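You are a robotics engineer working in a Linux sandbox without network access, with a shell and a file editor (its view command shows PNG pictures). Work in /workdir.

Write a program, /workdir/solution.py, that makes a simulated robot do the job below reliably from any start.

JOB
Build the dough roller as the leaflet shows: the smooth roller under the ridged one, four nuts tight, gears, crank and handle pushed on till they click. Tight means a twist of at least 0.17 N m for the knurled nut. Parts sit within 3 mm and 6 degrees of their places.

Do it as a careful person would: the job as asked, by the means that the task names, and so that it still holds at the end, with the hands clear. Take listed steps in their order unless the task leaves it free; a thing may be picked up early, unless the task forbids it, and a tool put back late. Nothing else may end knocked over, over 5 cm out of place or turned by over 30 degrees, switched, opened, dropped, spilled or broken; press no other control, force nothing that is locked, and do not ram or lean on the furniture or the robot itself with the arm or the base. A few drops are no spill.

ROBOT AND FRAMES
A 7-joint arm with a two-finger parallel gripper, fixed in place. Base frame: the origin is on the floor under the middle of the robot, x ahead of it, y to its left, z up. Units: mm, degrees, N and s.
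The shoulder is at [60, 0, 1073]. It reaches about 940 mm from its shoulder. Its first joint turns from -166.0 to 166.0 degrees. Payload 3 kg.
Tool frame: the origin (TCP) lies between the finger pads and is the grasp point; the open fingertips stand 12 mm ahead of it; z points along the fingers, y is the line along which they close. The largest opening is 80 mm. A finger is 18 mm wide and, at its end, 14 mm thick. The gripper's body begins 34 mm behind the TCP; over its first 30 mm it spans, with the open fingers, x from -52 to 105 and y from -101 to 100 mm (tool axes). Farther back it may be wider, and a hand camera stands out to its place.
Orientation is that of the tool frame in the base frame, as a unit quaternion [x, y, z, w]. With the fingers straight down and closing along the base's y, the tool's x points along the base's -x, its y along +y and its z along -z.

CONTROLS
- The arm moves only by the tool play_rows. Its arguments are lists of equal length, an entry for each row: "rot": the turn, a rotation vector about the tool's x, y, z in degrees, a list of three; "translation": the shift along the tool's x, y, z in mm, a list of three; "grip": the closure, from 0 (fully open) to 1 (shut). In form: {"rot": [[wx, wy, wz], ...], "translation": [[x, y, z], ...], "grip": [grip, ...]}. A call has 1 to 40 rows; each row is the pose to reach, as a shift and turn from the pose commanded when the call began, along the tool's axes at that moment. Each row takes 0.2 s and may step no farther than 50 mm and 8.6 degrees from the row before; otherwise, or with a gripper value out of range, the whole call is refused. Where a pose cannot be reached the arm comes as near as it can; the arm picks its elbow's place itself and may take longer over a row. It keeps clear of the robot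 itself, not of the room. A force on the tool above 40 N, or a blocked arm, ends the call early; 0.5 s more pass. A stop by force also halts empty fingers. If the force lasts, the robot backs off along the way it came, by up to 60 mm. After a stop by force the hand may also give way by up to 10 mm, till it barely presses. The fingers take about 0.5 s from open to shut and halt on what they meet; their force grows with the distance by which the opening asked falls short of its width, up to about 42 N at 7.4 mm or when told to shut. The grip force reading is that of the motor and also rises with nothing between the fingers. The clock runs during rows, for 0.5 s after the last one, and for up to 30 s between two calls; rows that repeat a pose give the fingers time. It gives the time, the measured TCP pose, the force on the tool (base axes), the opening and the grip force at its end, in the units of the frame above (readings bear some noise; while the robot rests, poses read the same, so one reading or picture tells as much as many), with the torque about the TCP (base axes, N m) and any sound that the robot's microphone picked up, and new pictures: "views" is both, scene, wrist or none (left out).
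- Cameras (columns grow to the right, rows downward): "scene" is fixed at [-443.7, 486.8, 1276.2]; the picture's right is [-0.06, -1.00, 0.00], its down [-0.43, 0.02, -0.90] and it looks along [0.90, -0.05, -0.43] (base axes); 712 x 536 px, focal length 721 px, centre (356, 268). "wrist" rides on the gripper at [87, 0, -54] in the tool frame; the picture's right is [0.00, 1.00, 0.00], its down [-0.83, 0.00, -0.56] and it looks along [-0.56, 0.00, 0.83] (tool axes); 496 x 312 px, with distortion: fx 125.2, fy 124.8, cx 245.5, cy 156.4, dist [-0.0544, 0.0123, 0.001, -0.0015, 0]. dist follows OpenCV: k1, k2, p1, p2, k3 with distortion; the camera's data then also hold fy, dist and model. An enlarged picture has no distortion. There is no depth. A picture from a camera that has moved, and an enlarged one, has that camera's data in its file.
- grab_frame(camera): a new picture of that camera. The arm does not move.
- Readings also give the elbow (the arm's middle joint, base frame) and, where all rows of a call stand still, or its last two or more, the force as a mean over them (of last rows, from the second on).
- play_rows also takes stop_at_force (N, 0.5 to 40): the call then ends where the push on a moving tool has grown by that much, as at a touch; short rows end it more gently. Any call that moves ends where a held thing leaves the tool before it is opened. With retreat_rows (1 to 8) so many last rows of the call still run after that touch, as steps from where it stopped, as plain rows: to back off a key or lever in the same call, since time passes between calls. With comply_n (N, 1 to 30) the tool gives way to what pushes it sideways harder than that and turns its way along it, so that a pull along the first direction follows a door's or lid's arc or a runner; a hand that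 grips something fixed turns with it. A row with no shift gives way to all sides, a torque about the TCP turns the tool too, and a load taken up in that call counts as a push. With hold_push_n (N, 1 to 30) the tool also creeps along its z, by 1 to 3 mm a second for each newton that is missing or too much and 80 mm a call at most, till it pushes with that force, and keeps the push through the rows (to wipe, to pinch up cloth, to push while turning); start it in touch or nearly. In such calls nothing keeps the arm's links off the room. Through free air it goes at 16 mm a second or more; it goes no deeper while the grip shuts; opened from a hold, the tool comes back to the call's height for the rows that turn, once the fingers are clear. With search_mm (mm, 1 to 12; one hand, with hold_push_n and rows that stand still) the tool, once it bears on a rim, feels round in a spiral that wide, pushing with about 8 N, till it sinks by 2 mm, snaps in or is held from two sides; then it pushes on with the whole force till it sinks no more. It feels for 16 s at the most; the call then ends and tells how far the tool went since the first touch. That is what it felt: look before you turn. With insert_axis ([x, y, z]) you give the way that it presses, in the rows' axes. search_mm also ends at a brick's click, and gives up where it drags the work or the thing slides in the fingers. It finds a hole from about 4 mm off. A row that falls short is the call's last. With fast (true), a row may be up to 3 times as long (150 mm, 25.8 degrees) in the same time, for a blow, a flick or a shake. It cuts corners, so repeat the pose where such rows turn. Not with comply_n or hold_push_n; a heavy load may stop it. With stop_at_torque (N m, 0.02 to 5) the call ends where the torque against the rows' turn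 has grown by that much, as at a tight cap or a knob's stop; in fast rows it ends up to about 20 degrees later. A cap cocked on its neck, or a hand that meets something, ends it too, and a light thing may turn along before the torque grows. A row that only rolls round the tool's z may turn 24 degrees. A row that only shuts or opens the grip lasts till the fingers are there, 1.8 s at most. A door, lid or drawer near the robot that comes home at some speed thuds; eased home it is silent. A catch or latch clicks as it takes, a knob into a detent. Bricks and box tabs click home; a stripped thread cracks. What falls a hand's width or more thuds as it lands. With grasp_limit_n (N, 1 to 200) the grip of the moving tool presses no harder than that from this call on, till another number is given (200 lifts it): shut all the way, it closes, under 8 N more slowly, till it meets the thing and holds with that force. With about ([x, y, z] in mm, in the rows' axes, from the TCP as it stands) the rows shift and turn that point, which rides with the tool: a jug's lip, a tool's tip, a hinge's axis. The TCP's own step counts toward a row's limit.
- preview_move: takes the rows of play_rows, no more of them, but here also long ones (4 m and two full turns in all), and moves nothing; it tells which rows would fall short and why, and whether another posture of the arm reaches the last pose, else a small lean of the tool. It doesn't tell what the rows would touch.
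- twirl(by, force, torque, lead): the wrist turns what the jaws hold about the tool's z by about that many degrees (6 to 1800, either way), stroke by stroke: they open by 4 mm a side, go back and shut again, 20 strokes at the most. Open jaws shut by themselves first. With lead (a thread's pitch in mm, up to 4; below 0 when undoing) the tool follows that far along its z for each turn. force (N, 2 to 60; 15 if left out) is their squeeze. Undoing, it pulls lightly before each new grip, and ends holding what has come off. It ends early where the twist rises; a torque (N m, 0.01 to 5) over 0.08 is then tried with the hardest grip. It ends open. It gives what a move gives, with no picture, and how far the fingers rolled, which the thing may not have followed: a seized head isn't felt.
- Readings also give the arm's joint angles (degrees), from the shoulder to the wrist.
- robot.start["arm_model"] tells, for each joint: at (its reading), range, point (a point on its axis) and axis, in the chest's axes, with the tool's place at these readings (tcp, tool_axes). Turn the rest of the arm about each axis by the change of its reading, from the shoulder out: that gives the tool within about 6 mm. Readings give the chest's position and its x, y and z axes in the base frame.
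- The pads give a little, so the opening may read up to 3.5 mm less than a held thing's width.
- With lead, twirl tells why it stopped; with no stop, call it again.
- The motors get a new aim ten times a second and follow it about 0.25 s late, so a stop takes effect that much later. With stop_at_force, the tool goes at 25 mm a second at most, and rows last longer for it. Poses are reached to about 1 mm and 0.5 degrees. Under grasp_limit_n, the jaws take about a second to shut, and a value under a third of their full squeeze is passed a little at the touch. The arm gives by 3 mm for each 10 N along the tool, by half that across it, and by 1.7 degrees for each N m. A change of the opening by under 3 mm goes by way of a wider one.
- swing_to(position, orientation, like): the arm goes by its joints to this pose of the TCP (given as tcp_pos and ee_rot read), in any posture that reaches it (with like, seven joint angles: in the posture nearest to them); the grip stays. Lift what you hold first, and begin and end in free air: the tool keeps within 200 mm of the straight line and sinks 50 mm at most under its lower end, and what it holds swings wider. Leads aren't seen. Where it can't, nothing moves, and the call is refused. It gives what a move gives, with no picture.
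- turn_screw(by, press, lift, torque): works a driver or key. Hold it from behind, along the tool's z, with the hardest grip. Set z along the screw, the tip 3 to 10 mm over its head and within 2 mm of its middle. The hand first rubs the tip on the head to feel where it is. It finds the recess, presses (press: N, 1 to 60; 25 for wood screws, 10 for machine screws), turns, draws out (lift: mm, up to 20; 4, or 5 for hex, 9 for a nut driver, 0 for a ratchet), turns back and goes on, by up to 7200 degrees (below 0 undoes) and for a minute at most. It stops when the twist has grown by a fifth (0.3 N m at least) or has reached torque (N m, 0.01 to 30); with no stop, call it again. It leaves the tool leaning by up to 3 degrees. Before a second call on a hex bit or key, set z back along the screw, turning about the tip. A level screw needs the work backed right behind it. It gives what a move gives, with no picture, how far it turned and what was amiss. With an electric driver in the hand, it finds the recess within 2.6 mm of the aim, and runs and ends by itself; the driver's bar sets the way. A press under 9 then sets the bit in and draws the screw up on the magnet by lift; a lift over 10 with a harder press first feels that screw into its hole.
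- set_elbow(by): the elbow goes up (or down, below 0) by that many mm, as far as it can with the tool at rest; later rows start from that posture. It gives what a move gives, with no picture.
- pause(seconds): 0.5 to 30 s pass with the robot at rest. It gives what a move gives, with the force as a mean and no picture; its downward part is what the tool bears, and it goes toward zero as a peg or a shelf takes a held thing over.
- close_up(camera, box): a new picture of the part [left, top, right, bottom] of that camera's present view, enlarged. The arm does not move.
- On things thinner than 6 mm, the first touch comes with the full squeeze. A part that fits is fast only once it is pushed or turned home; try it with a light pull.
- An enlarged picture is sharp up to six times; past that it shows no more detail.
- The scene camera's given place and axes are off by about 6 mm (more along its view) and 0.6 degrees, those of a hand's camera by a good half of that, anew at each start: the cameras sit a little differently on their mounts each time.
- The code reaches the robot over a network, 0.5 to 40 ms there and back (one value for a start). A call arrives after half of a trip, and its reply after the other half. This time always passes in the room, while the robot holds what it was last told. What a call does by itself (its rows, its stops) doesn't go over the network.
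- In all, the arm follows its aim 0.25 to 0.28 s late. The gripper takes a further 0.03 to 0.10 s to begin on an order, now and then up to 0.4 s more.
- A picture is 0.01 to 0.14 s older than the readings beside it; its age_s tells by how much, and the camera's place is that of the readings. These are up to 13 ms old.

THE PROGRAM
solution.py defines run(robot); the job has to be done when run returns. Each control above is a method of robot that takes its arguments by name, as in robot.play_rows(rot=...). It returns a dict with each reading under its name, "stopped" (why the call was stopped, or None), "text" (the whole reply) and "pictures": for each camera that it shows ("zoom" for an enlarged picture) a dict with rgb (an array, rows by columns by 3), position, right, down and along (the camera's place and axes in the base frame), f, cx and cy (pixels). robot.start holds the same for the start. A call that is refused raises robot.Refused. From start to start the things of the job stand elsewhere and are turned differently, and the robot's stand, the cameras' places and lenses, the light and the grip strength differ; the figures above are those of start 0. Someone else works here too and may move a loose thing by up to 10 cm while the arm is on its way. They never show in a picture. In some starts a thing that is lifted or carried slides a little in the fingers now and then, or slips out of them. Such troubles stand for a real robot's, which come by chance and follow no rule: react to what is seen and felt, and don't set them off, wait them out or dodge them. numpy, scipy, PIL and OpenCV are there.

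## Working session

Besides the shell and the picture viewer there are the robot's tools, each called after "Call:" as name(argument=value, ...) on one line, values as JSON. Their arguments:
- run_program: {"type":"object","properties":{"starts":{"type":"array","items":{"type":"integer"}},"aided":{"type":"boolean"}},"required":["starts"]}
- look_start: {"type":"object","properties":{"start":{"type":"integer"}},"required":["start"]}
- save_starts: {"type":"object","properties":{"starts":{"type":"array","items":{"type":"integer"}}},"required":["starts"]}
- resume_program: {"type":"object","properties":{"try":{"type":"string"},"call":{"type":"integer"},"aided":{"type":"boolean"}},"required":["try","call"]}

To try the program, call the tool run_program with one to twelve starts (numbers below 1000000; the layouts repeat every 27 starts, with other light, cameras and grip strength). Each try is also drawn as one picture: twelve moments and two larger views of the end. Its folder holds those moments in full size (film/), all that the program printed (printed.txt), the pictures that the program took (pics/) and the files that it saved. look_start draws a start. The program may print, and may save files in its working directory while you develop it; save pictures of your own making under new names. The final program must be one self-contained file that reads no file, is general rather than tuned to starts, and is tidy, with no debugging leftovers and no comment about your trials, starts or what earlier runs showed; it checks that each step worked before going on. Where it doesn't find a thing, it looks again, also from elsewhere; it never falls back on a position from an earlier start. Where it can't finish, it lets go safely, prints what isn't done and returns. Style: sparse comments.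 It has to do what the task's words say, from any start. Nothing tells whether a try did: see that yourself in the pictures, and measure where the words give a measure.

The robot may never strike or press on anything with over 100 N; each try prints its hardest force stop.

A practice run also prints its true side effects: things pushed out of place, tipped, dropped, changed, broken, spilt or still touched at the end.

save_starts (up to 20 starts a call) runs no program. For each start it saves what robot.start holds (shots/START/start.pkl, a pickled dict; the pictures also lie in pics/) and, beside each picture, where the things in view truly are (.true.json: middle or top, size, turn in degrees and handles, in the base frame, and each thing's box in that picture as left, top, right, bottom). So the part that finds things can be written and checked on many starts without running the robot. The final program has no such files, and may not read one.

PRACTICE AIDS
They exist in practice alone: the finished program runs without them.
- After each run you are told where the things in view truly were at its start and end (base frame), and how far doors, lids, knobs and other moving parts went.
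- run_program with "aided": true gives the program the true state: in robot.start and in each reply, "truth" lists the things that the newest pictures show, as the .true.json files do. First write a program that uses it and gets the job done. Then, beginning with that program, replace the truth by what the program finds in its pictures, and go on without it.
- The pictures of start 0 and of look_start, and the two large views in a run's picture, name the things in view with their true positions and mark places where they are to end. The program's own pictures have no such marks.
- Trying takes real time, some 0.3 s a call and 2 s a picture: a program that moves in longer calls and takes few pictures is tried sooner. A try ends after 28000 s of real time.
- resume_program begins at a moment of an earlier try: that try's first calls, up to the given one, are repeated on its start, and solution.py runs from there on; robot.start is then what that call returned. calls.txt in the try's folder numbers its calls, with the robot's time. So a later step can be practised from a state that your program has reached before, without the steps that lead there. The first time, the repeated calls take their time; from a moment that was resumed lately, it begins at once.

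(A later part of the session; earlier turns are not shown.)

```bash
cd /workdir/dev; cat src/j_job.py
```

```text
# ---------------------------------------------------------------- looking, carrying and picking

STATIONS = [(390, 90), (130, 90), (-130, 90), (-390, 90)]
MORE_STATIONS = [(-400, 0), (-250, 180), (250, 0), (400, 180)]
OVER_LOOSE = 88.0


def grid(xs, ys):
    spots = np.array([(x, y, 0.0) for x in np.arange(*xs, 7) for y in np.arange(*ys, 7)])
    return spots[~EASEL.holds(spots + Z, -5)]


def centred(G):
    """The pads centre a nut that is held along its axis."""
    axis = np.sign(G[2, 2]) * Z
    if angle(G[:3, 2], axis) < 4 and norm(G[:2, 3]) < 3.5:
        return pose(G[2, 3] * Z, align(G[:3, 2], axis) @ G[:3, :3])
    return G


def alike(A, B):
    return norm(A[:3, 3] - B[:3, 3]) < 3 and norm(rotvec(inv(A) @ B)) < 3


class Handler:
    """Finds, picks up, carries and sets down parts. G is the tool's pose in the frame of the held part."""

    def __init__(self, robot):
        self.arm, self.world = Arm(robot), World()
        self.planner = Planner(self.arm, self.world)
        self.held, self.G, self.span = None, None, 0.0
        self.last_seen = {}

    def take_stock(self, wanted=KINDS, thorough=False):
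        spots, views = grid((TABLE_TOP[0, 0], TABLE_TOP[1, 0]), (TABLE_TOP[0, 1], 270)), []
        for stations in (STATIONS, MORE_STATIONS):
            self.go(self.arm.over(self.arm.T, 300))
            views += survey(self.arm, stations)
            keep('survey', dict(views=views, frame=inv(self.arm.to_frame)))  # dev
            update(self.world, views, spots, thorough=thorough)
            if not any(self.world.missing(kind) for kind in wanted):
                return
        if not thorough:
            update(self.world, views, spots, thorough=True)

    def look_round(self, place, kind=None):
        """Looks over the things near a place, from further sides while one of this kind is missing."""
        place = np.array([*place[:2], 0.0])
        spots, views = grid(place[0] + np.array([-170, 170]), place[1] + np.array([-170, 170])), []
        heights = (0, -10) + (PLATE, 92, GUARD_TOP) * (norm(place - self.world.base[:3, 3]) < 200)
        self.arm.aim_opening(80)
        outward = heading(place - self.arm.kinematics.shoulder)
        for spin in (outward, outward + 90, outward - 90):
            self.go(self.arm.within_reach(pose(place * [1, 0.7, 0] + 260 * Z, tool_axes(spin))))
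            views += [self.arm.picture([place + turn(Z, spin) @ [ahead + 110 * a, 170 * b, 20] for a, b in SIGNS]) for ahead in (-70, 70)]
            keep('round%d' % _state['calls'], dict(views=views, place=place))  # dev
            update(self.world, views, spots, heights, True)
            if not kind or not self.world.missing(kind):
                return

    def find(self, kind):
        if kind in self.last_seen:
            self.look_round(self.last_seen.pop(kind), kind)
        if not self.world.loose(kind):
            self.take_stock([kind], True)
        if not self.world.loose(kind):
            raise Trouble('the %s was not found' % kind.name)

    def lose(self, thing, place, why):
        self.world.things.remove(thing)
        self.last_seen[thing.kind] = place
        raise Trouble('the %s %s' % (thing.kind.name, why))

    def photograph(self, points, *subjects):
        """A picture round these points, which knows what may hide the subjects."""
        view = self.arm.picture(points)
        view.blockers += [(shape, T, -0.5) for shape, T in self.world.bodies(self.held, *subjects)]
        if self.held and self.held not in subjects:
            view.blockers.append((self.held.shape, self.arm.T @ inv(self.G), 1.0))
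        return view

    def measure(self, thing):
        view = self.photograph(around(thing.shape, thing.T, 15), thing)
        fit = refine([view], thing.kind, thing.T, (4, 3, 2, 1.5, 1, 0.7), 25)
        fit.paint = colour_score([view], thing.kind.colour, apply(fit.T, thing.kind.paint)[None])[0]
        note('look', thing.kind.name, fit.share, fit.paint, 'moved', fit.T[:3, 3] - thing.T[:3, 3], rotvec(fit.T @ inv(thing.T)))  # dev
        show(view, thing.shape, fit.T)  # dev
        return view, fit

    def look_at(self, thing, sure):
        view, fit = self.measure(thing)
        if fit.share < (0.5 if sure else thing.kind.sharp) or fit.paint < 0.5 and fit.share < 0.8:
            self.lose(thing, thing.middle, 'is not where it was')
        thing.put(right_way_round([view], thing.kind, fit.T, 1.5))
        if any(kind is thing.kind and norm(T[:3, 3] - thing.T[:3, 3]) < 8 for kind, T in self.world.cradles):
            self.world.note_cradle(thing)

    def slipped(self):
        return self.arm.width < self.span - 4

    def check_hold(self):
        if self.held and self.slipped():
            thing, self.held = self.held, None
            self.arm.grip(min(self.span + 6, 80))
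            self.lose(thing, self.arm.T[:3, 3], 'slipped out')

    def measure_hold(self):
        """Measures how the held part lies in the fingers; false if the picture does not tell."""
        self.check_hold()
        thing, arm = self.held, self.arm
        T = arm.T @ inv(self.G)
        view = self.photograph(around(thing.shape, T, 12), thing)
        fit = fit_pose([view], thing.shape, T, (2, 0.7, 2, 1, 3, 1), arm.T, reaches=(3, 2, 1.5, 1, 0.7, 0.5), tries=12, good=0.8)
        if fit.share < thing.kind.sharp:
            wide = fit_pose([view], thing.shape, T, (6, 1, 6, 3, 12, 3), arm.T, reaches=(5, 3, 2, 1.5, 1, 0.7, 0.5), tries=30, good=0.8)
            fit = wide if wide.share > fit.share + 0.1 else fit
        note('hold', thing.kind.name, fit.share, fit.x, fit.sigma)  # dev
        show(view, thing.shape, fit.T)  # dev
        if fit.share > 0.4:
            self.G = centred(inv(fit.T) @ arm.T) if thing.kind is NUT else inv(fit.T) @ arm.T
        return fit.share > 0.4

    def go(self, T):
        """Takes the hand to T by the lowest clear way."""
        arm = self.arm
        points = self.world.points(self.held)
        far = norm((T[:3, 3] - arm.T[:3, 3])[:2]) > 60

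        def room(poses):
            poses = np.array(poses)
            lo, hi = jaw_boxes(0, max(arm.width, 80 * (1 - arm.closure)))
            least = hand_room(points, poses, 0, max(arm.width, 80 * (1 - arm.closure)))
            lowest = box_corners(poses, lo.repeat(len(poses), 0), hi.repeat(len(poses), 0))[..., 2].min(1)
            if self.held:
                carried = poses @ inv(self.G)
                lowest = np.minimum(lowest, (self.held.shape.corners @ carried[:, 2, :3].T).min(0) + carried[:, 2, 3])
                least = np.minimum(least, load_room(points, carried, self.held.shape))
            return np.minimum(least, lowest + 22 - OVER_LOOSE * far)

        need = 22.0 if far else min(22.0, *(room([arm.T, T]) - 1))
        for height in np.arange(min(arm.T[2, 3], T[2, 3]), 440, 20):
            rows = [raised(arm.T, height)] + arm.arc(raised(arm.T, height), raised(T, height))
            rows += [between(A, B, 2)[0] for A, B in zip(rows, rows[1:])]
            if room(rows).min() >= need and arm_room(points, arm.kinematics.solve(rows)[2]).min() > 0:
                break
        arrived = arm.travel(T, height)
        note('go', T[:3, 3], 'height', height, 'off', arm.off(T), np.round(arm.q), arm.stopped)  # dev
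        self.check_hold()
        if not arrived:
            raise Trouble('the arm did not get where it should')

    def pick(self, thing, choice):
        arm = self.arm
        arm.aim_opening(choice.opening)
        above = choice.above(45)
        if arm.off(above)[0] > 35 or arm.off(above)[1] > 6:
            self.go(above)
        free = arm.play(line(arm.T, above, 5) + line(above, choice.above(30), 8))
        free = free and arm.move(choice.tool, 5, stop_at_force=7)
        if free and arm.off(choice.tool)[0] > 1.3:
            arm.move(choice.tool)
        note('at grasp', arm.T[:3, 3] - choice.tool[:3, 3], arm.force, arm.stopped)  # dev
        if arm.off(choice.tool)[0] < 3:
            G = inv(choice.T) @ arm.T
            arm.grip(0)
            note('gripped', arm.width, choice.width, arm.force)  # dev
            if abs(arm.width - choice.width + 0.7) < 3.5:
                self.held, self.span, self.G = thing, arm.width, G @ pose((0, (inv(G) @ choice.G)[1, 3], 0))
                on_base = norm((thing.middle - self.world.base[:3, 3])[:2]) < 110
                arm.shift(max(45, (ROD_TOP + 15 - thing.corners[:, 2].min()) * on_base) * Z, 10)
                return self.check_hold()
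            arm.grip(choice.opening)
        thing.failed.append(choice.tool)
        arm.shift(50 * between_fingers(Z, arm.T), 10)
        self.look_round(thing.middle)
        raise Trouble('the fingers did not get hold of the ' + thing.kind.name)

    def set_down(self, choice=None):
        """Lowers the held part till it rests, and lets go; the place is chosen anew if the hold does not suit it."""
        arm, thing, planner = self.arm, self.held, self.planner
        for _ in range(3):
            if not choice or not alike(choice.G, self.G):
                choice = (choice and planner.as_held(thing, Seat([choice.T], Z, 27), self.G, self.span)
                          or planner.down_as_held(thing, self.G, self.span) or planner.down_anyhow(thing, self.G, self.span))
            self.go(shifted(choice.T @ self.G, 45 * Z))
            self.measure_hold()
            if alike(choice.G, self.G):
                break
        goal = choice.T @ self.G
        arm.play(line(arm.T, shifted(goal, 35 * Z), 5) + line(shifted(goal, 35 * Z), shifted(goal, -5 * Z), 5), stop_at_force=6)
        self.check_hold()
        note('set down', thing.kind.name, arm.T[:3, 3] - goal[:3, 3], arm.force, desc(choice))  # dev
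        if arm.T[2, 3] > goal[2, 3] + 6:
            self.world.unknown.append(pose((*choice.T[:2, 3], 0)))
            arm.shift(50 * Z, 10)
            raise Trouble('something lies where the %s was to be set down' % thing.kind.name)
        thing.put(choice.T)
        thing.failed, self.held = [], None
        arm.grip(choice.opening)
        arm.shift(60 * Z, 12)

    def stroke(self, thing, spot, way):
        """Presses the shut fingertips on this spot of a part and draws them along, if the hand has room for it."""
        arm, points = self.arm, self.world.points(thing)
        for lean, spin in itertools.product((0, 20), (90, -90, 0, 180)):
            R = tool_axes(heading(way) + spin, lean * np.cross(Z, unit(way)))
            tool = pose(spot - 9 * unit(way) - 12 * R[:, 2] + lean / 5 * Z, R)
            path = np.array([tool, shifted(tool, way), shifted(tool, 40 * Z)])
            _, slack, joints = arm.kinematics.solve(path)
            if hand_room(points, path, 0, 0).min() > 1.5 and slack.min() > 2 and arm_room(points, joints).min() > 0:
                note('  stroke', thing.kind.name, spot, way, lean, spin)  # dev
                arm.aim_opening(0)
                self.go(shifted(tool, 25 * Z))
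                arm.play(line(arm.T, shifted(tool, 6 * Z), 5) + line(shifted(tool, 6 * Z), shifted(tool, -3 * Z), 1), stop_at_force=3)
                note('  on it', arm.T[:3, 3] - tool[:3, 3], arm.force, tail(arm))  # dev
                arm.shift(way, 2, hold_push_n=7, insert_axis=(-Z @ R).tolist())
                note('  stroked', arm.T[:3, 3] - tool[:3, 3], arm.force, tail(arm))  # dev
                arm.shift(60 * Z, 15)
                arm.grip(45)
                return

    def pull_clear(self, thing):
        """Draws a part that the fingers cannot get round into the open."""
        skin, others = apply(thing.T, thing.shape.skin), cKDTree(self.world.points(thing))
        side = 1 if floor_at(thing.middle) == 0 else -1

        def room(d):
            moved = (skin + d)[:, :2]
            inside = np.minimum(moved - BOARD[0], BOARD[1] - moved).min(1)
            within = np.minimum(moved - TABLE_TOP[0], TABLE_TOP[1] - moved).min()
            return min(others.query(skin + d)[0].min(), (side * inside).min() + 15, within, 45)

        way = max((40 * turn(Z, a) @ X for a in range(0, 360, 30)), key=lambda d: room(d / 4) + room(d / 2) + room(d))
        self.stroke(thing, skin[skin[:, 2] > skin[:, 2].max() - 1.5].mean(0), way)

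    def approach(self, plan, sure=False):
        self.arm.aim_opening(plan.pick.opening)
        self.go(plan.pick.above(65))
        self.look_at(plan.thing, sure)

    def carry_out(self, plan):
        self.pick(plan.thing, plan.pick)
        self.measure_hold()
        if not plan.final:
            self.set_down(plan.place)

    def clear_site(self, steps):
        for thing, fits in self.planner.hemmed_in(steps):
            plan = self.planner.staged(thing, fits, away=True)
            note('hemmed', thing.kind.name, thing.T[:3, 3], bool(plan))  # dev
            if plan:
                thing.free = True
                self.approach(plan)
                plan = self.planner.renewed(plan) or self.planner.staged(thing, fits, away=True)
            if plan:
                self.carry_out(plan)

    def fetch(self, kind, seat):
        """Ends with a part of this kind in hand, held so that it can go to the seat."""
        planner, fits, seen, sure = self.planner, None, None, False
        for _ in range(12):
            if not self.world.loose(kind) or kind in self.last_seen:
                self.find(kind)
                sure = True
            things = self.world.loose(kind)
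            fits = fits or planner.fits(things[0], seat)
            plan = seen and (seen.thing.kind is kind and planner.direct(seen.thing, fits) or planner.renewed(seen)) or planner.plan(things, fits)
            if not plan:
                if sure:
                    self.pull_clear(things[0])
                self.lose(things[0], things[0].middle, 'cannot be grasped as it seems to lie')
            note('plan', plan.thing.kind.name, plan.final, plan.pick.width, plan.pick.G[:3, 3], desc(plan.pick), desc(plan.place))  # dev
            if not seen or seen.thing is not plan.thing or self.arm.off(plan.pick.above(65))[0] > 40:
                self.approach(plan, sure)
                seen = plan
                continue
            self.carry_out(plan)
            if plan.final:
                return
            seen, sure = None, False
        raise Trouble('no grasp of the %s suits its place' % kind.name)
```

```bash
cd /workdir/dev; cat src/k_build.py
```

```text
# ---------------------------------------------------------------- putting together

NUT_TORQUE, PITCH, THREAD, NUT_HOLD = 0.25, 1.0, 5.3, 8.5
AXLES = np.array([-ROD_X * X, ROD_X * X])


def roller_lies(T):
    """The smooth roller in its notches, with axles beside them, or with an end of the drum on a block."""
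    beside = [(0, 0, 0), (0, -6.5, 5), (0, 6.5, 5)]
    ends = AXLES + [*itertools.product(beside, beside), ((3, 0, 0), (3, 0, 19)), ((-3, 0, 19), (-3, 0, 7))]
    return [T @ pose((a + b) / 2, align(X, b - a)) for a, b in ends]


class Builder(Handler):
    def measure_base(self, place):
        """The shift of the work near place, as seen from here; None if it is not where it was thought to be."""
        world = self.world
        view = self.photograph([place + [90 * a, 70 * b, -30] for a, b in SIGNS] + [place + 30 * Z], BASE, *world.fixed())
        fit = fit_pose([view], world.work(), world.base, (1, 1, 0.4, 0.02, 0.02, 0.4), pose(place), reaches=(2, 1.5, 1, 0.7))
        note('base now', fit.share, fit.count, fit.x[[0, 1, 2, 5]], fit.sigma[[0, 1, 2, 5]])  # dev
        show(view, world.work(), fit.T)  # dev
        if fit.count < 50:
            return np.eye(4)
        if fit.share > 0.55 and norm(fit.x[:2]) < 2.2 and abs(fit.x[5]) < 1.0:
            return fit.T @ inv(world.base)

    def relocate_base(self):
        """Measures the base anew from two sides, looking past whatever is held."""
        world, work = self.world, self.world.work()

        def pictures(margin):
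            T = look_pose(apply(world.base, (0, 0, 60)), tool_axes(90, 10 * X), 300)
            for side in sorted((-240, 240), key=lambda x: abs(T[0, 3] + x - self.arm.T[0, 3])):
                self.go(self.arm.within_reach(shifted(T, side * X)))
                yield self.photograph(around(work, world.base, margin), BASE, *world.fixed())

        def best(views, starts, tries):
            return max((fit_pose(views, work, T, (6, 6, 0.2, 0.02, 0.02, 3), reaches=(6, 4, 3, 2, 1.5, 1, 0.7), tries=tries, good=0.7)
                        for T in starts), key=lambda f: f.share * min(f.count, 300))

        views = list(pictures(20))
        fit = best(views, [world.base], 12)
        if fit.share < 0.6:
            views = list(pictures(120))
            kind = Kind('base', 1, work, 'green', ((-95, -70, PLATE), (-62, -45, PLATE)), [(Z, PLATE, 360)], [])
            x, y = apply(world.base, kind.paint.mean(0))[:2]
            found = search(views, kind, grid((x - 160, x + 160), (y - 160, y + 160)), kind.rests, [0])
            fit = best(views, [world.base] + [pose((*T[:2, 3], 0), turn(Z, heading(T[:3, 0]))) for T in found], 0)
        note('relocate', fit.share, fit.count, fit.T[:3, 3], heading(fit.T[:3, 0]))  # dev
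        show(views[-1], work, fit.T)  # dev
        if fit.share < 0.5:
            raise Trouble('the base is not where it was')
        world.move_base(pose((*fit.T[:2, 3], 0), turn(Z, heading(fit.T[:3, 0]))))

    def look_from_side(self):
        self.go(self.arm.within_reach(look_pose(apply(self.world.base, (115, 0, LOWER)), tool_axes(180), 190)))

    def measure_crank(self, anywhere):
        """Follows the crank, which turns freely on its axle, and tells how it has moved."""
        crank, handles = self.world.built(CRANK)[0], self.world.built(HANDLE)
        view = self.photograph(around(crank.shape, crank.T, 55 if anywhere else 12), crank, *handles)
        work = joined([(t.shape, inv(crank.T) @ t.T) for t in [crank] + handles])
        starts = [crank.T @ S for S in (spins(X, 6) if anywhere else [np.eye(4)])]
        fits = [fit_pose([view], work, T, (1.5, 0.6, 0.6, 3, 0.3, 0.3), T, reaches=(3, 2, 1.5, 1, 0.7)) for T in starts]
        fit = max(fits, key=lambda f: f.share * f.count ** 0.5)
        note('crank now', fit.share, fit.count, fit.x, fit.T[:3, 3], np.degrees(np.arctan2(fit.T[2, 1], fit.T[1, 1])))  # dev
        show(view, work, fit.T)  # dev
        D = fit.T @ inv(crank.T) if fit.share > 0.55 and fit.count > 25 else np.eye(4)
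        for thing in [crank] + handles:
            thing.put(D @ thing.T)
        return D

    def seat_of(self, kind, seat):
        return seat.on(self.world.built(CRANK)[0].T if kind is HANDLE else self.world.base)

    def left(self, goal, way):
        return (self.arm.T[:3, 3] - goal[:3, 3]) @ way

    def astray(self, goal, way):
        return norm(np.cross(self.arm.T[:3, 3] - goal[:3, 3], way))

    def wiggle(self, way, degrees):
        """Rocks the held part about its way while it bears on what stops it."""
        arm = self.arm
        centre = (arm.T @ inv(self.G))[:3, 3]
        rows = [pose(centre - 2 * way, turn(way, degrees * k)) @ pose(-centre) @ arm.T for k in np.sin(np.arange(17) * np.pi / 8)]
        arm.play(rows)

    def line_up(self, seat, goal):
        for d in (seat.mouth + 10, seat.mouth + 3):
            self.arm.move(shifted(goal, d * seat.way), 4, stop_at_force=6)
        note('  before', self.arm.T[:3, 3] - goal[:3, 3], self.arm.off(goal)[1], self.arm.stopped)  # dev
        self.check_hold()

    def advance(self, seat, goal, short, near):
        """Brings the held part along the seat's way till it is within near of its stop; false if it will not go."""
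        arm, way, kind = self.arm, seat.way, self.held.kind
        end, remedies = short or -3, 0
        arm.move(shifted(goal, max(end, seat.mouth - 20) * way), 4, stop_at_force=6)
        for _ in range(10):
            note('  at', arm.T[:3, 3] - goal[:3, 3], arm.off(goal)[1], arm.force, tail(arm))  # dev
            before = self.left(goal, way)
            if arm.clicked() or self.slipped() and before < seat.mouth - 4 and way[2] > 0.5:
                return True
            self.check_hold()
            if self.astray(goal, way) > 4 or before < short - 7:
                return False
            if before < short + near:
                return True
            arm.shift((end - before) * way, 5, stop_at_force=12, comply_n=2)
            if before - self.left(goal, way) < 1.5 and self.left(goal, way) > short + near and not arm.clicked():
                remedies += 1
                note('  remedy', remedies, arm.T[:3, 3] - goal[:3, 3], arm.force)  # dev
                if remedies > 3:
                    break
                if remedies == 2:
                    self.wiggle(way, 9 if kind is GEAR else 0.8)
                else:
                    arm.push(-way, 10, search_mm=2.5)
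        return self.left(goal, way) < short + 2.5

    def lower(self, seat, goal, short):
        """Lowers the held part; one that has to fall the last bit is first aimed well."""
        if not self.advance(seat, goal, short, 1.3 if self.held.kind is GUARD else 2.5):
            return False
        for _ in range(6 if self.held.kind is SMOOTH else 0):
            if self.astray(goal, Z) > 0.7:
                self.arm.move(shifted(goal, (short - 2) * Z), stop_at_force=6)
                note('  aim', self.arm.T[:3, 3] - goal[:3, 3], self.arm.force)  # dev
        self.check_hold()
        return True

    def start_nut(self, goal):
        """Sets the held nut on its thread; false if it stays on the rod's end."""
        arm = self.arm
        arm.move(shifted(goal, 3 * Z), 2, stop_at_force=4)
        note('  nut at', arm.T[:3, 3] - goal[:3, 3], arm.force, self.G[:3, 3], tail(arm))  # dev
        for _ in range(2):
            self.check_hold()
            if self.left(goal, Z) > THREAD + 2:
                arm.push(-Z, 5, search_mm=2.5)
                note('  nut searched', arm.T[:3, 3] - goal[:3, 3], arm.force, tail(arm))  # dev
        self.check_hold()
        return self.left(goal, Z) < THREAD + 2 and self.astray(goal, Z) < 4

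    def nut_rise(self, nut):
        """How far the nut stands above its place."""
        view = self.photograph(around(nut.shape, shifted(nut.T, 4 * Z), 18), nut)
        fit = max((fit_pose([view], nut.shape, shifted(nut.T, rise * Z), (1, 1, 2, 1, 1, 1), reaches=(3, 2, 1.5, 1, 0.7))
                   for rise in range(0, 14, 3)), key=lambda f: f.share)
        note('  nut seen', fit.share, fit.T[:3, 3], fit.T[:3, 3] - self.arm.T[:3, 3])  # dev
        show(view, nut.shape, fit.T)  # dev
        if fit.share < 0.45:
            self.arm.grip(34)
            self.arm.shift(50 * Z, 15)
            self.lose(nut, nut.middle, 'did not stay on its rod')
        return max(fit.T[2, 3] - nut.T[2, 3] + 0.7, 0.0)

    def tighten(self, nut):
        """Turns the nut down its thread till it bears on the guard with the twist asked for."""
        arm = self.arm
        if norm(arm.T[:3, 3] - nut.middle) > 25:
            arm.aim_opening(34)
            self.go(pose(nut.middle + 45 * Z, tool_axes(heading(nut.middle - arm.kinematics.shoulder))))
            arm.move(pose(nut.middle + (self.nut_rise(nut) + NUT_HOLD) * Z, arm.T[:3, :3]), 4, stop_at_force=6)
        for _ in range(6):
            arm.take(arm.robot.twirl(by=1800, lead=PITCH, torque=NUT_TORQUE))
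            note('  twirl', arm.T[:3, 3] - nut.middle, arm.force, arm.width, arm.q[6], tail(arm))  # dev
            arm.aim_opening(max(arm.width, 32))
            twisted, rise = 'torque asked' in arm.text, self.nut_rise(nut)
            nut.tight = twisted and rise < 2.5
            if nut.tight and probe(self, nut):  # dev
                continue  # dev
            if nut.tight:
                break
            arm.shift((nut.middle[2] + rise + NUT_HOLD - arm.T[2, 3]) * Z, stop_at_force=6)
        arm.shift(50 * Z, 15)
        if not nut.tight:
            raise Trouble('a nut did not get tight')

    def click_on(self, seat, goal):
        arm, way = self.arm, seat.way
        entered = self.advance(seat, goal, 0, 4)
        for force in (8, 12, 16):
            if entered and not arm.clicked():
                arm.shift(-(self.left(goal, way) + 8) * way, 1.5, stop_at_force=max(force - arm.force @ way, 3))
                note('  push', force, arm.T[:3, 3] - goal[:3, 3], arm.force, arm.width, tail(arm))  # dev
        return arm.clicked()

    def install(self, kind, step):
        """Takes the held part to its seat and puts it in."""
        arm, thing, failures, relocated = self.arm, self.held, 0, False
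        for _ in range(7):
            if kind is HANDLE:
                self.look_from_side()
                self.measure_crank(True)
            seat = self.seat_of(kind, step)
            choice = self.planner.as_held(thing, seat, self.G, self.span)
            if not choice or failures == 3:
                break
            note('fit', desc(choice))  # dev
            self.go(shifted(choice.tool, seat.run * seat.way))
            self.measure_hold()
            D = self.measure_crank(False) if kind is HANDLE else self.measure_base(choice.T[:3, 3])
            if D is None and not relocated:
                self.relocate_base()
                relocated = True
                continue
            T = choice.T if D is None else D @ choice.T
            goal = T @ self.G
            if not alike(goal, choice.tool):
                continue
            self.line_up(seat, goal)
            arm.heard = ''
            if kind is NUT:
                done = self.start_nut(goal)
            elif seat.way[2] < 0.5:
                done = self.click_on(seat, goal)
            else:
                goal = spoil(kind, goal)  # dev
                done = self.lower(seat, goal, choice.short)
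            if done:
                thing.put(min(self.seat_of(kind, step).poses, key=lambda P: norm(P - T)))
                thing.built, self.held = True, None
                if kind is not NUT:
                    arm.grip(choice.opening)
                    note('released', arm.width, arm.force, tail(arm))  # dev
                    arm.shift(max(50, seat.run - self.left(goal, seat.way)) * seat.way, 15)
                return
            arm.shift((seat.run - self.left(goal, seat.way)) * seat.way, 5, comply_n=2)
            self.check_hold()
            failures += 1
            if failures == 2:
                self.relocate_base()
                relocated = True
        self.set_down()
        raise Trouble('the %s did not go into its place' % kind.name)

    def roll_home(self, roller, T, home):
        """Rolls the smooth roller from T toward its notches; false if it lies in them."""
        offsets = apply(inv(home) @ T, AXLES) - AXLES
        end = np.argmax(np.abs(offsets[:, 1]) + offsets[:, 2])
        _, y, z = offsets[end]
        if abs(y) < 3.5 and z < 9:
            return False
        outward = np.sign(y) * Y if abs(y) > 3.5 else unit(AXLES[end])
        self.stroke(roller, apply(T, 0.55 * AXLES[end]) + 20 * Z, -18 * home[:3, :3] @ outward)
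        return True

    def look_onto(self, thing, seat):
        if seat.way[2] < 0.5:
            self.look_from_side()
        else:
            self.go(self.arm.within_reach(look_pose(thing.middle, tool_axes(180 if thing.kind is SMOOTH else 90), 200)))

    def inspect(self, thing, step):
        """Checks in a picture that the part stayed in its place."""
        kind = thing.kind
        seat = self.seat_of(kind, step)
        if seat.way[2] < 0.5 or norm(self.arm.T[:3, 3] - thing.middle) > 170:
            self.look_onto(thing, seat)
        if self.measure_base(thing.middle) is None:
            self.relocate_base()
            self.look_onto(thing, seat)
        if kind in (CRANK, HANDLE):
            self.measure_crank(True)
        view = self.photograph(around(thing.shape, thing.T, 20), thing)
        fit = fit_pose([view], thing.shape, thing.T, (2, 2, 2, 2, 2, 2), tries=20, good=0.75)
        if kind is SMOOTH:
            lies = [fit_pose([view], thing.shape, T, (2, 1, 1, 1, 0.5, 0.5), reaches=(3, 2, 1.5, 1, 0.7)) for T in roller_lies(thing.T)]
            fit = max([fit] + lies, key=lambda f: f.share)
        if fit.share < 0.6:
            others = [fit_pose([view], thing.shape, shifted(thing.T, d * seat.way), (2, 2, 2, 2, 2, 2)) for d in np.arange(4, seat.run, 4)]
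            fit = max([fit] + [f for f in others if f.share > 0.75 and f.count > 40], key=lambda f: f.share)
        paint = colour_score([view], kind.colour, apply(fit.T, kind.paint)[None])[0]
        note('placed', kind.name, fit.share, fit.count, paint, fit.T[:3, 3] - thing.T[:3, 3], fit.x[3:], fit.T[:3, 3])  # dev
        show(view, thing.shape, fit.T)  # dev
        if fit.share < 0.35 and paint < 0.4 and fit.count > 25:
            self.lose(thing, thing.middle, 'did not stay in its place')
        if kind is SMOOTH and fit.share > 0.6 and self.roll_home(thing, fit.T, self.seat_of(kind, step).poses[0]):
            raise Trouble('the smooth roller does not lie in its notches')
        if fit.share > 0.75 and (norm(fit.T[:3, 3] - thing.T[:3, 3]) > 5 or norm(fit.x[3:]) > 6):
            thing.built = False
            thing.put(fit.T)
            raise Trouble('the %s does not sit in its place' % kind.name)
        if fit.share > 0.55 and kind in (SMOOTH, RIDGED, GEAR):
            thing.put(shifted(thing.T, np.clip((fit.T[:3, 3] - thing.T[:3, 3]) @ thing.T[:3, 0], -2, 2) * thing.T[:3, 0]))

    def occupant(self, kind, step):
        place = self.seat_of(kind, step).poses[0][:3, 3]
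        return next((t for t in self.world.built(kind) if norm(t.T[:3, 3] - place) < 15), None)

    def complete(self, steps):
        """Does what is left of the first of these steps."""
        kind, step = steps[0]
        if self.held and self.held.kind is not kind:
            self.set_down()
        if not self.occupant(kind, step):
            if not self.held:
                self.clear_site(steps)
                self.fetch(kind, self.seat_of(kind, step))
            self.install(kind, step)
        thing = self.occupant(kind, step)
        if kind is NUT and not thing.tight:
            self.tighten(thing)
        self.inspect(thing, step)

    def persist(self, action, *arguments, attempts=8):
        for left in reversed(range(attempts)):
            try:
                return action(*arguments)
            except (Trouble, self.arm.robot.Refused) as trouble:
                note('TROUBLE', trouble)  # dev
                if not left:
                    raise

    def withdraw(self):
        if self.held:
            self.set_down()
        self.go(self.arm.over(self.arm.T, 320))


def run(robot):
    builder, steps = Builder(robot), leaflet()
    steps = dev_steps(steps)  # dev
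    try:
        builder.persist(calibrate, builder.arm, attempts=3)
        builder.persist(builder.take_stock, attempts=2)
        while steps:
            note('STEP', steps[0][0].name)  # dev
            builder.persist(builder.complete, steps)
            steps.pop(0)
    except (Trouble, robot.Refused) as trouble:
        print('Stopped: %s. Not done: %s.' % (trouble, ', '.join(kind.name for kind, _ in steps)))
    try:
        builder.persist(builder.withdraw, attempts=3)
    except (Trouble, robot.Refused) as trouble:
        print('The hand could not be withdrawn: %s.' % trouble)
```

```bash
cd /workdir/dev; cat src/i_plan.py
```

```text
# ---------------------------------------------------------------- planning grasps

STEEPEST = 62.0
LEAST_ROOM = 2.5


class Grasps:
    """Tool poses in a part's frame, with the width between the pads, the pinch's axis and a cost."""

    def __init__(self, poses, widths, costs):
        self.poses, self.widths, self.costs = np.array(poses), np.array(widths, float), np.array(costs, float)


def grasps_of(kind):
    if not hasattr(kind, 'grasps'):
        pad = np.array(list(itertools.product(np.linspace(-8, 8, 7), [0], np.linspace(-7, 11, 7))))
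        rows, known = [], set()
        for closing, width, *grid in kind.pinches:
            poses = []
            for degrees, sign, p in itertools.product(np.arange(0, 360, kind.step), (1, -1), itertools.product(*grid)):
                ahead = turn(closing, degrees) @ across(closing)[0]
                G = pose(p, np.column_stack([np.cross(sign * closing, ahead), sign * closing, ahead]))
                keys = [row.tobytes() for row in np.round(kind.symmetry @ G, 2) + 0.0]
                if keys[0] not in known:
                    known.update(keys)
                    poses.append(G)
            poses = np.array(poses)
            pads = [(pad + side * (width / 2 - 2.2) * Y) @ poses[:, :3, :3].transpose(0, 2, 1) + poses[:, None, :3, 3] for side in (-1, 1)]
            touch = np.minimum(*(kind.shape.holds(points).mean(1) for points in pads))
            touch /= touch.max()
            lo, hi = jaw_boxes(width, width)
            room = gaps(kind.shape.skin, poses, lo[:, 4:], hi[:, 4:])
            rows += [(G, width, 1.5 * (1 - t) ** 2 + 0.3 * (width > 70)) for G, t, r in zip(poses, touch, room) if t > 0.25 and r > 4]
        kind.grasps = Grasps(*zip(*rows))
    return kind.grasps


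class Seat:
    """Where a part is to go: its poses, the way it comes from, and the distance at which it begins to enter.

    short: the distances before its place at which it may be let go. suits picks out the grasps that can do it.
    """

    def __init__(self, poses, way, mouth, short=(0,), suits=lambda G: True):
        self.poses, self.way, self.mouth, self.short, self.suits = poses, way, mouth, short, suits
        self.run = mouth + 18

    def on(self, T):
        return Seat([T @ P for P in self.poses], T[:3, :3] @ self.way, self.mouth, self.short, self.suits)


class Choice:
    """A grasp G at the part's pose T, with the jaws' opening and the distance short of the place."""

    def __init__(self, cost, G, width, T, opening, short):
        self.cost, self.G, self.width, self.T, self.opening, self.short = cost, G, width, T, opening, short
        self.tool = T @ G

    def above(self, distance):
        return shifted(self.tool, distance * between_fingers(Z, self.tool))


class Plan:
    """A pick, and where the part then goes: to its seat, or down for a new grasp."""

    def __init__(self, cost, thing, pick, place, final):
        self.cost, self.thing, self.pick, self.place, self.final = cost, thing, pick, place, final


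def between_fingers(way, tools):
    """The direction nearest to this way that runs along the pads."""
    closing = tools[..., :3, 1]
    return unit(way - (closing @ way)[..., None] * closing)


def cheapest(options):
    return min((o for o in options if o), key=lambda o: o.cost, default=None)


class Planner:
    def __init__(self, arm, world):
        self.arm, self.world = arm, world

    def choices(self, thing, seat, grasps, wanted, plays, leeway=0.0):
        """For each wanted grasp, its cheapest clear and reachable use at the seat."""
        places = np.array([T @ S for T in seat.poses for S in thing.kind.symmetry])
        g, s = (a.ravel() for a in np.meshgrid(np.flatnonzero(wanted), np.arange(len(places))))
        tilt = np.degrees(np.arccos(np.clip(-(places[s, 2, :3] * grasps.poses[g, :3, 2]).sum(1), -1, 1)))
        g, s, tilt = (a[tilt < STEEPEST + 3 * leeway] for a in (g, s, tilt))
        if not len(g):
            return {}
        tools, widths, least = places[s] @ grasps.poses[g], grasps.widths[g], LEAST_ROOM - leeway
        lever = np.linalg.norm((places[s, :3, 3] - tools[:, :3, 3])[:, :2], axis=1)
        base = (tilt / 45) ** 2 + thing.kind.heavy * (lever / 30) ** 2
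        base += 0.1 * (3 - (tools[:, :3, :3] * self.arm.T[:3, :3]).sum((1, 2)))
        for T in thing.failed:
            base += 3 * (np.linalg.norm(tools[:, :3, 3] - T[:3, 3], axis=1) < 20) * ((tools[:, :3, :3] * T[:3, :3]).sum((1, 2)) > 2.8)
        points, ways = self.world.points(thing), between_fingers(seat.way, tools)

        def room_along(i, wide, distances, rises=(0,)):
            room = np.full(len(i), 99.0)
            for distance, rise in itertools.product(distances, rises):
                j = np.flatnonzero(room > least)
                if len(j):
                    poses = shifted(tools[i[j]], distance * ways[i[j]] + rise * Z)
                    room[j] = np.minimum(room[j], hand_room(points, poses, widths[i[j]], wide[j]))
            return room

        cost, opening, short = np.full(len(g), np.inf), np.zeros(len(g)), np.zeros(len(g))
        for gap, play in itertools.product(seat.short, plays):
            extra = gap / 6 + (plays[0] - play) / 12
            i = np.flatnonzero(base + extra < cost)
            wide = np.minimum(widths[i] + play, 80)
            room = room_along(i, wide, np.linspace(gap, max(gap, seat.run), int(max(0, seat.run - gap) / 25) + 2))
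            trial = np.where(room > least, base[i] + extra + (np.maximum(8 - room, 0) / 4) ** 2, np.inf)
            better = trial < cost[i]
            cost[i[better]], opening[i[better]], short[i[better]] = trial[better], wide[better], gap
        i = np.flatnonzero(np.isfinite(cost))
        rises = np.arange(30, ROD_TOP + 30 - places[0, 2, 3] - seat.run * seat.way[2], 30)
        cost[i[room_along(i, opening[i], [seat.run], rises) <= least]] = np.inf
        for d in (0, 1):
            i = np.flatnonzero(np.isfinite(cost))
            if len(i):
                _, slack, joints = self.arm.kinematics.solve(shifted(tools[i], np.outer(np.maximum(short[i], d * seat.run), seat.way)))
                fine = (slack > 2 - leeway) & (arm_room(points, joints) > -5 * leeway)
                cost[i] += np.where(fine, (np.maximum(16 - slack, 0) / 14) ** 2, np.inf)
        best = {}
        for i in np.argsort(cost):
            if np.isfinite(cost[i]) and g[i] not in best:
                best[g[i]] = Choice(cost[i], grasps.poses[g[i]], widths[i], places[s[i]], opening[i], short[i])
        return best

    def picks(self, thing, T, indices):
        grasps = grasps_of(thing.kind)
        return self.choices(thing, Seat([T], Z, 27), grasps, np.isin(np.arange(len(grasps.poses)), list(indices)), (15, 7))

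    def fits(self, thing, seat):
        grasps = grasps_of(thing.kind)
        return self.choices(thing, seat, grasps, [seat.suits(G) for G in grasps.poses], (6,))

    def as_held(self, thing, seat, G, width):
        return self.choices(thing, seat, Grasps([G], [width], [0]), [seat.suits(G)], (6,), 2.0).get(0)

    def direct(self, thing, fits):
        """The cheapest pick from which the part can go straight to its seat."""
        costs = grasps_of(thing.kind).costs
        return cheapest(Plan(pick.cost + fits[g].cost + costs[g], thing, pick, fits[g], True)
                        for g, pick in self.picks(thing, thing.T, fits).items())

    def free_spots(self, thing, away, count=3):
        spots = np.array([(x, y, 0.0) for x in range(-390, 400, 20) for y in range(-160, 200, 20)])
        points = self.world.points(None if away else thing)
        room = cKDTree(points[points[:, 2] > 2, :2]).query(spots[:, :2])[0] - thing.shape.radius
        room = np.minimum(room, 30 + np.minimum(spots[:, :2] - BOARD[0], BOARD[1] - spots[:, :2]).min(1) - thing.shape.radius)
        distance = np.linalg.norm((spots - self.arm.kinematics.shoulder)[:, :2], axis=1)
        merit = np.minimum(room, 70) - np.maximum(np.abs(distance - 560) - 80, 0) / 2 - np.linalg.norm(spots - thing.T[:3, 3], axis=1) / 30
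        chosen = []
        for i in np.argsort(-merit):
            if len(chosen) < count and room[i] > 4 and all(norm(spots[i] - p) > 70 for p in chosen):
                chosen.append(spots[i])
        return chosen

    def resting_places(self, thing, away=False, held=False):
        """Poses in which the part can be set down, grouped by the way up: in an empty cradle, and on each firm face."""
        kind = thing.kind
        cradles = [T for k, T in self.world.cradles if k is kind and
                   all(norm(t.T[:3, 3] - T[:3, 3]) > (30 if away or t is not thing else -1 if held else 5) for t in self.world.loose())]
        ups = kind.lies or [up for up, _, _ in kind.rests if steady(kind, align(up, Z)) or kind.cradle and not cradles]
        groups, spots = [cradles] if cradles else [], self.free_spots(thing, away)
        for R in (align(up, Z) for up in ups if spots):
            F = pose((0, 0, -(kind.shape.corners @ R[2]).min()), R)
            groups.append([pose(spot, turn(Z, yaw)) @ F for spot in spots for yaw in range(0, 360, 45)])
        return groups

    def staged(self, thing, fits=None, away=False):
        """A pick and a place to set the part down, from which it is fewer regrasps from its seat."""
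        kind, grasps = thing.kind, grasps_of(thing.kind)
        groups, usable = self.resting_places(thing, away), []
        for group in groups:
            tools = (group[0] @ kind.symmetry)[:, None] @ grasps.poses
            fine = -tools[..., 2, 2] > np.cos(np.radians(STEEPEST))
            widths = np.broadcast_to(grasps.widths, fine.shape)[fine]
            fine[fine] = hand_room(np.zeros((0, 3)), tools[fine], widths, widths + 7) > LEAST_ROOM
            usable.append(fine.any(0))
        picks = self.picks(thing, thing.T, np.flatnonzero(np.any(usable, axis=0))) if groups else {}
        onward = grasps.costs + [0 if fits is None else fits[g].cost if g in fits else np.inf for g in range(len(grasps.costs))]
        best = None
        for regrasps in range(1, 4):
            fresh = [i for i, u in enumerate(usable) if np.isfinite(onward[u]).any()]
            for i in fresh:
                first = sorted((g for g in picks if usable[i][g]), key=lambda g: picks[g].cost + grasps.costs[g])[:40]
                then = [g for g in np.argsort(onward) if usable[i][g] and np.isfinite(onward[g])][:30]
                for T in groups[i] if first else ():
                    plan = cheapest(Plan(picks[g].cost + down.cost + grasps.costs[g] + 2 * regrasps, thing, picks[g], down, False)
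                                    for g, down in self.picks(thing, T, first).items())
                    if plan and (not best or plan.cost < best.cost):
                        plan.cost += min((up.cost + onward[g] for g, up in self.picks(thing, T, then).items()), default=np.inf)
                        best = cheapest([best, plan]) if np.isfinite(plan.cost) else best
            if best or not fresh:
                break
            onward = np.where(np.any([usable[i] for i in fresh], axis=0), np.minimum(onward, grasps.costs + 2), onward)
        return best

    def making_room(self, thing, fits):
        """Sets aside a neighbour that keeps the fingers from this part."""
        near = [t for t in self.world.loose() if t is not thing and norm(t.middle - thing.middle) < 230]
        for other in sorted(near, key=lambda t: cKDTree(t.corners).query(apply(thing.T, thing.shape.skin))[0].min()):
            self.world.things.remove(other)
            helps = self.direct(thing, fits) or self.staged(thing, fits)
            self.world.things.append(other)
            plan = helps and self.staged(other, away=True)
            if plan:
                return plan

    def plan(self, things, fits):
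        return (cheapest(self.direct(t, fits) for t in things) or cheapest(self.staged(t, fits) for t in things)
                or cheapest(self.making_room(t, fits) for t in things))

    def renewed(self, plan):
        """The same plan for the part's newly measured pose, if it still holds."""
        thing, old = plan.thing, plan.pick
        pick = self.choices(thing, Seat([thing.T], Z, 27), Grasps([old.G], [old.width], [0]), [True], (15, 7)).get(0)
        if pick and pick.cost < old.cost + 1 and norm(rotvec(inv(pick.tool) @ old.tool)) < 20:
            return Plan(plan.cost, thing, pick, plan.place, plan.final)

    def hemmed_in(self, steps):
        """The loose parts that the growing roller would put out of the fingers' reach."""
        world, later = self.world, World()
        later.base, later.things, later.cradles = world.base, world.built(), world.cradles
        planner = Planner(self.arm, later)
        for i, (kind, step) in enumerate(steps):
            seat = step.on(later.built(CRANK)[0].T if kind is HANDLE else world.base)
            for thing in world.loose(kind) if i and all(k is not kind for k, _ in steps[i + 1:]) else ():
                if not thing.free and norm((thing.middle - world.base[:3, 3])[:2]) < 260:
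                    fits = planner.fits(thing, seat)
                    plan = planner.direct(thing, fits)
                    thing.free = bool(plan) and plan.pick.cost < 4
                    if not thing.free:
                        yield thing, fits
            later.things.append(Thing(kind, seat.poses[0], True))

    def down_as_held(self, thing, G, width):
        return cheapest(self.as_held(thing, Seat(group, Z, 27), G, width) for group in self.resting_places(thing, held=True))

    def down_anyhow(self, thing, G, width):
        """A free spot where the part is let go as it hangs under an upright hand."""
        for spot in self.free_spots(thing, False):
            T = pose(spot, tool_axes(heading(spot - self.arm.kinematics.shoulder))) @ inv(G)
            lowest = min(apply(T, thing.shape.corners)[:, 2].min(), -14.0)
            return Choice(0.0, G, width, shifted(T, -lowest * Z), min(width + 15, 80), 0)
        raise Trouble('there is no place to set the %s down' % thing.kind.name)


def steady(kind, R):
    """Whether the part stands firm when turned so."""
    corners = kind.shape.corners @ R.T
    foot = corners[corners[:, 2] < corners[:, 2].min() + 0.5, :2].astype(np.float32)
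    return len(foot) > 2 and cv2.pointPolygonTest(cv2.convexHull(foot), tuple((R @ kind.shape.middle)[:2]), True) > 7


def leaflet():
    """The steps in order, with their seats on the base; the handle's seat is on the crank."""
    def on_rods(x, height, top):
        mouth = ROD_TOP - top + height
        return Seat([pose((x, 0, top - height / 2))], Z, mouth, sorted({0, *range(10, int(mouth - height - 15), 10)}))

    def axial(G):
        return abs(G[2, 2]) > 0.997 and norm(G[:2, 3]) < 1.6 and -10.5 < G[2, 3] * G[2, 2] < -5.5

    steps = [(RAMP, Seat([pose((0, RAMP_Y, PLATE + 25))], Z, PEG_TOP - PLATE)), (FEED, Seat([pose((0, FEED_Y, PLATE + 38))], Z, PEG_TOP - PLATE))]
    steps += [(TALL, on_rods(x, 55, LOWER)) for x in (-ROD_X, ROD_X)]
    steps += [(SMOOTH, Seat([pose((0, 0, LOWER))], Z, 40, range(24, 40, 2)))]
    steps += [(MIDDLE, on_rods(x, 42, UPPER)) for x in (-ROD_X, ROD_X)]
    steps += [(RIDGED, Seat([pose((0, 0, UPPER))], Z, 10))]
    steps += [(CAP, on_rods(x, 24, CAP_TOP)) for x in (-ROD_X, ROD_X)]
    steps += [(GUARD, Seat([pose((0, 0, CAP_TOP))], Z, ROD_TOP - CAP_TOP))]
    steps += [(NUT, Seat([pose((a * ROD_X, b * ROD_Y, GUARD_TOP + 7))], Z, ROD_TOP - GUARD_TOP, suits=axial)) for a, b in SIGNS]
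    steps += [(GEAR, Seat([pose((COLLAR + 6, 0, z))], X, mouth)) for z, mouth in ((LOWER, 31.5), (UPPER, 13.5))]
    steps += [(CRANK, Seat([pose((COLLAR + 12, 0, LOWER)) @ S for S in spins(X, 15)], X, 19.5, suits=lambda G: abs(G[1, 1]) > 0.9))]
    return steps + [(HANDLE, Seat([pose((17 + 22.5, -THROW, 0))], X, 28))]
```

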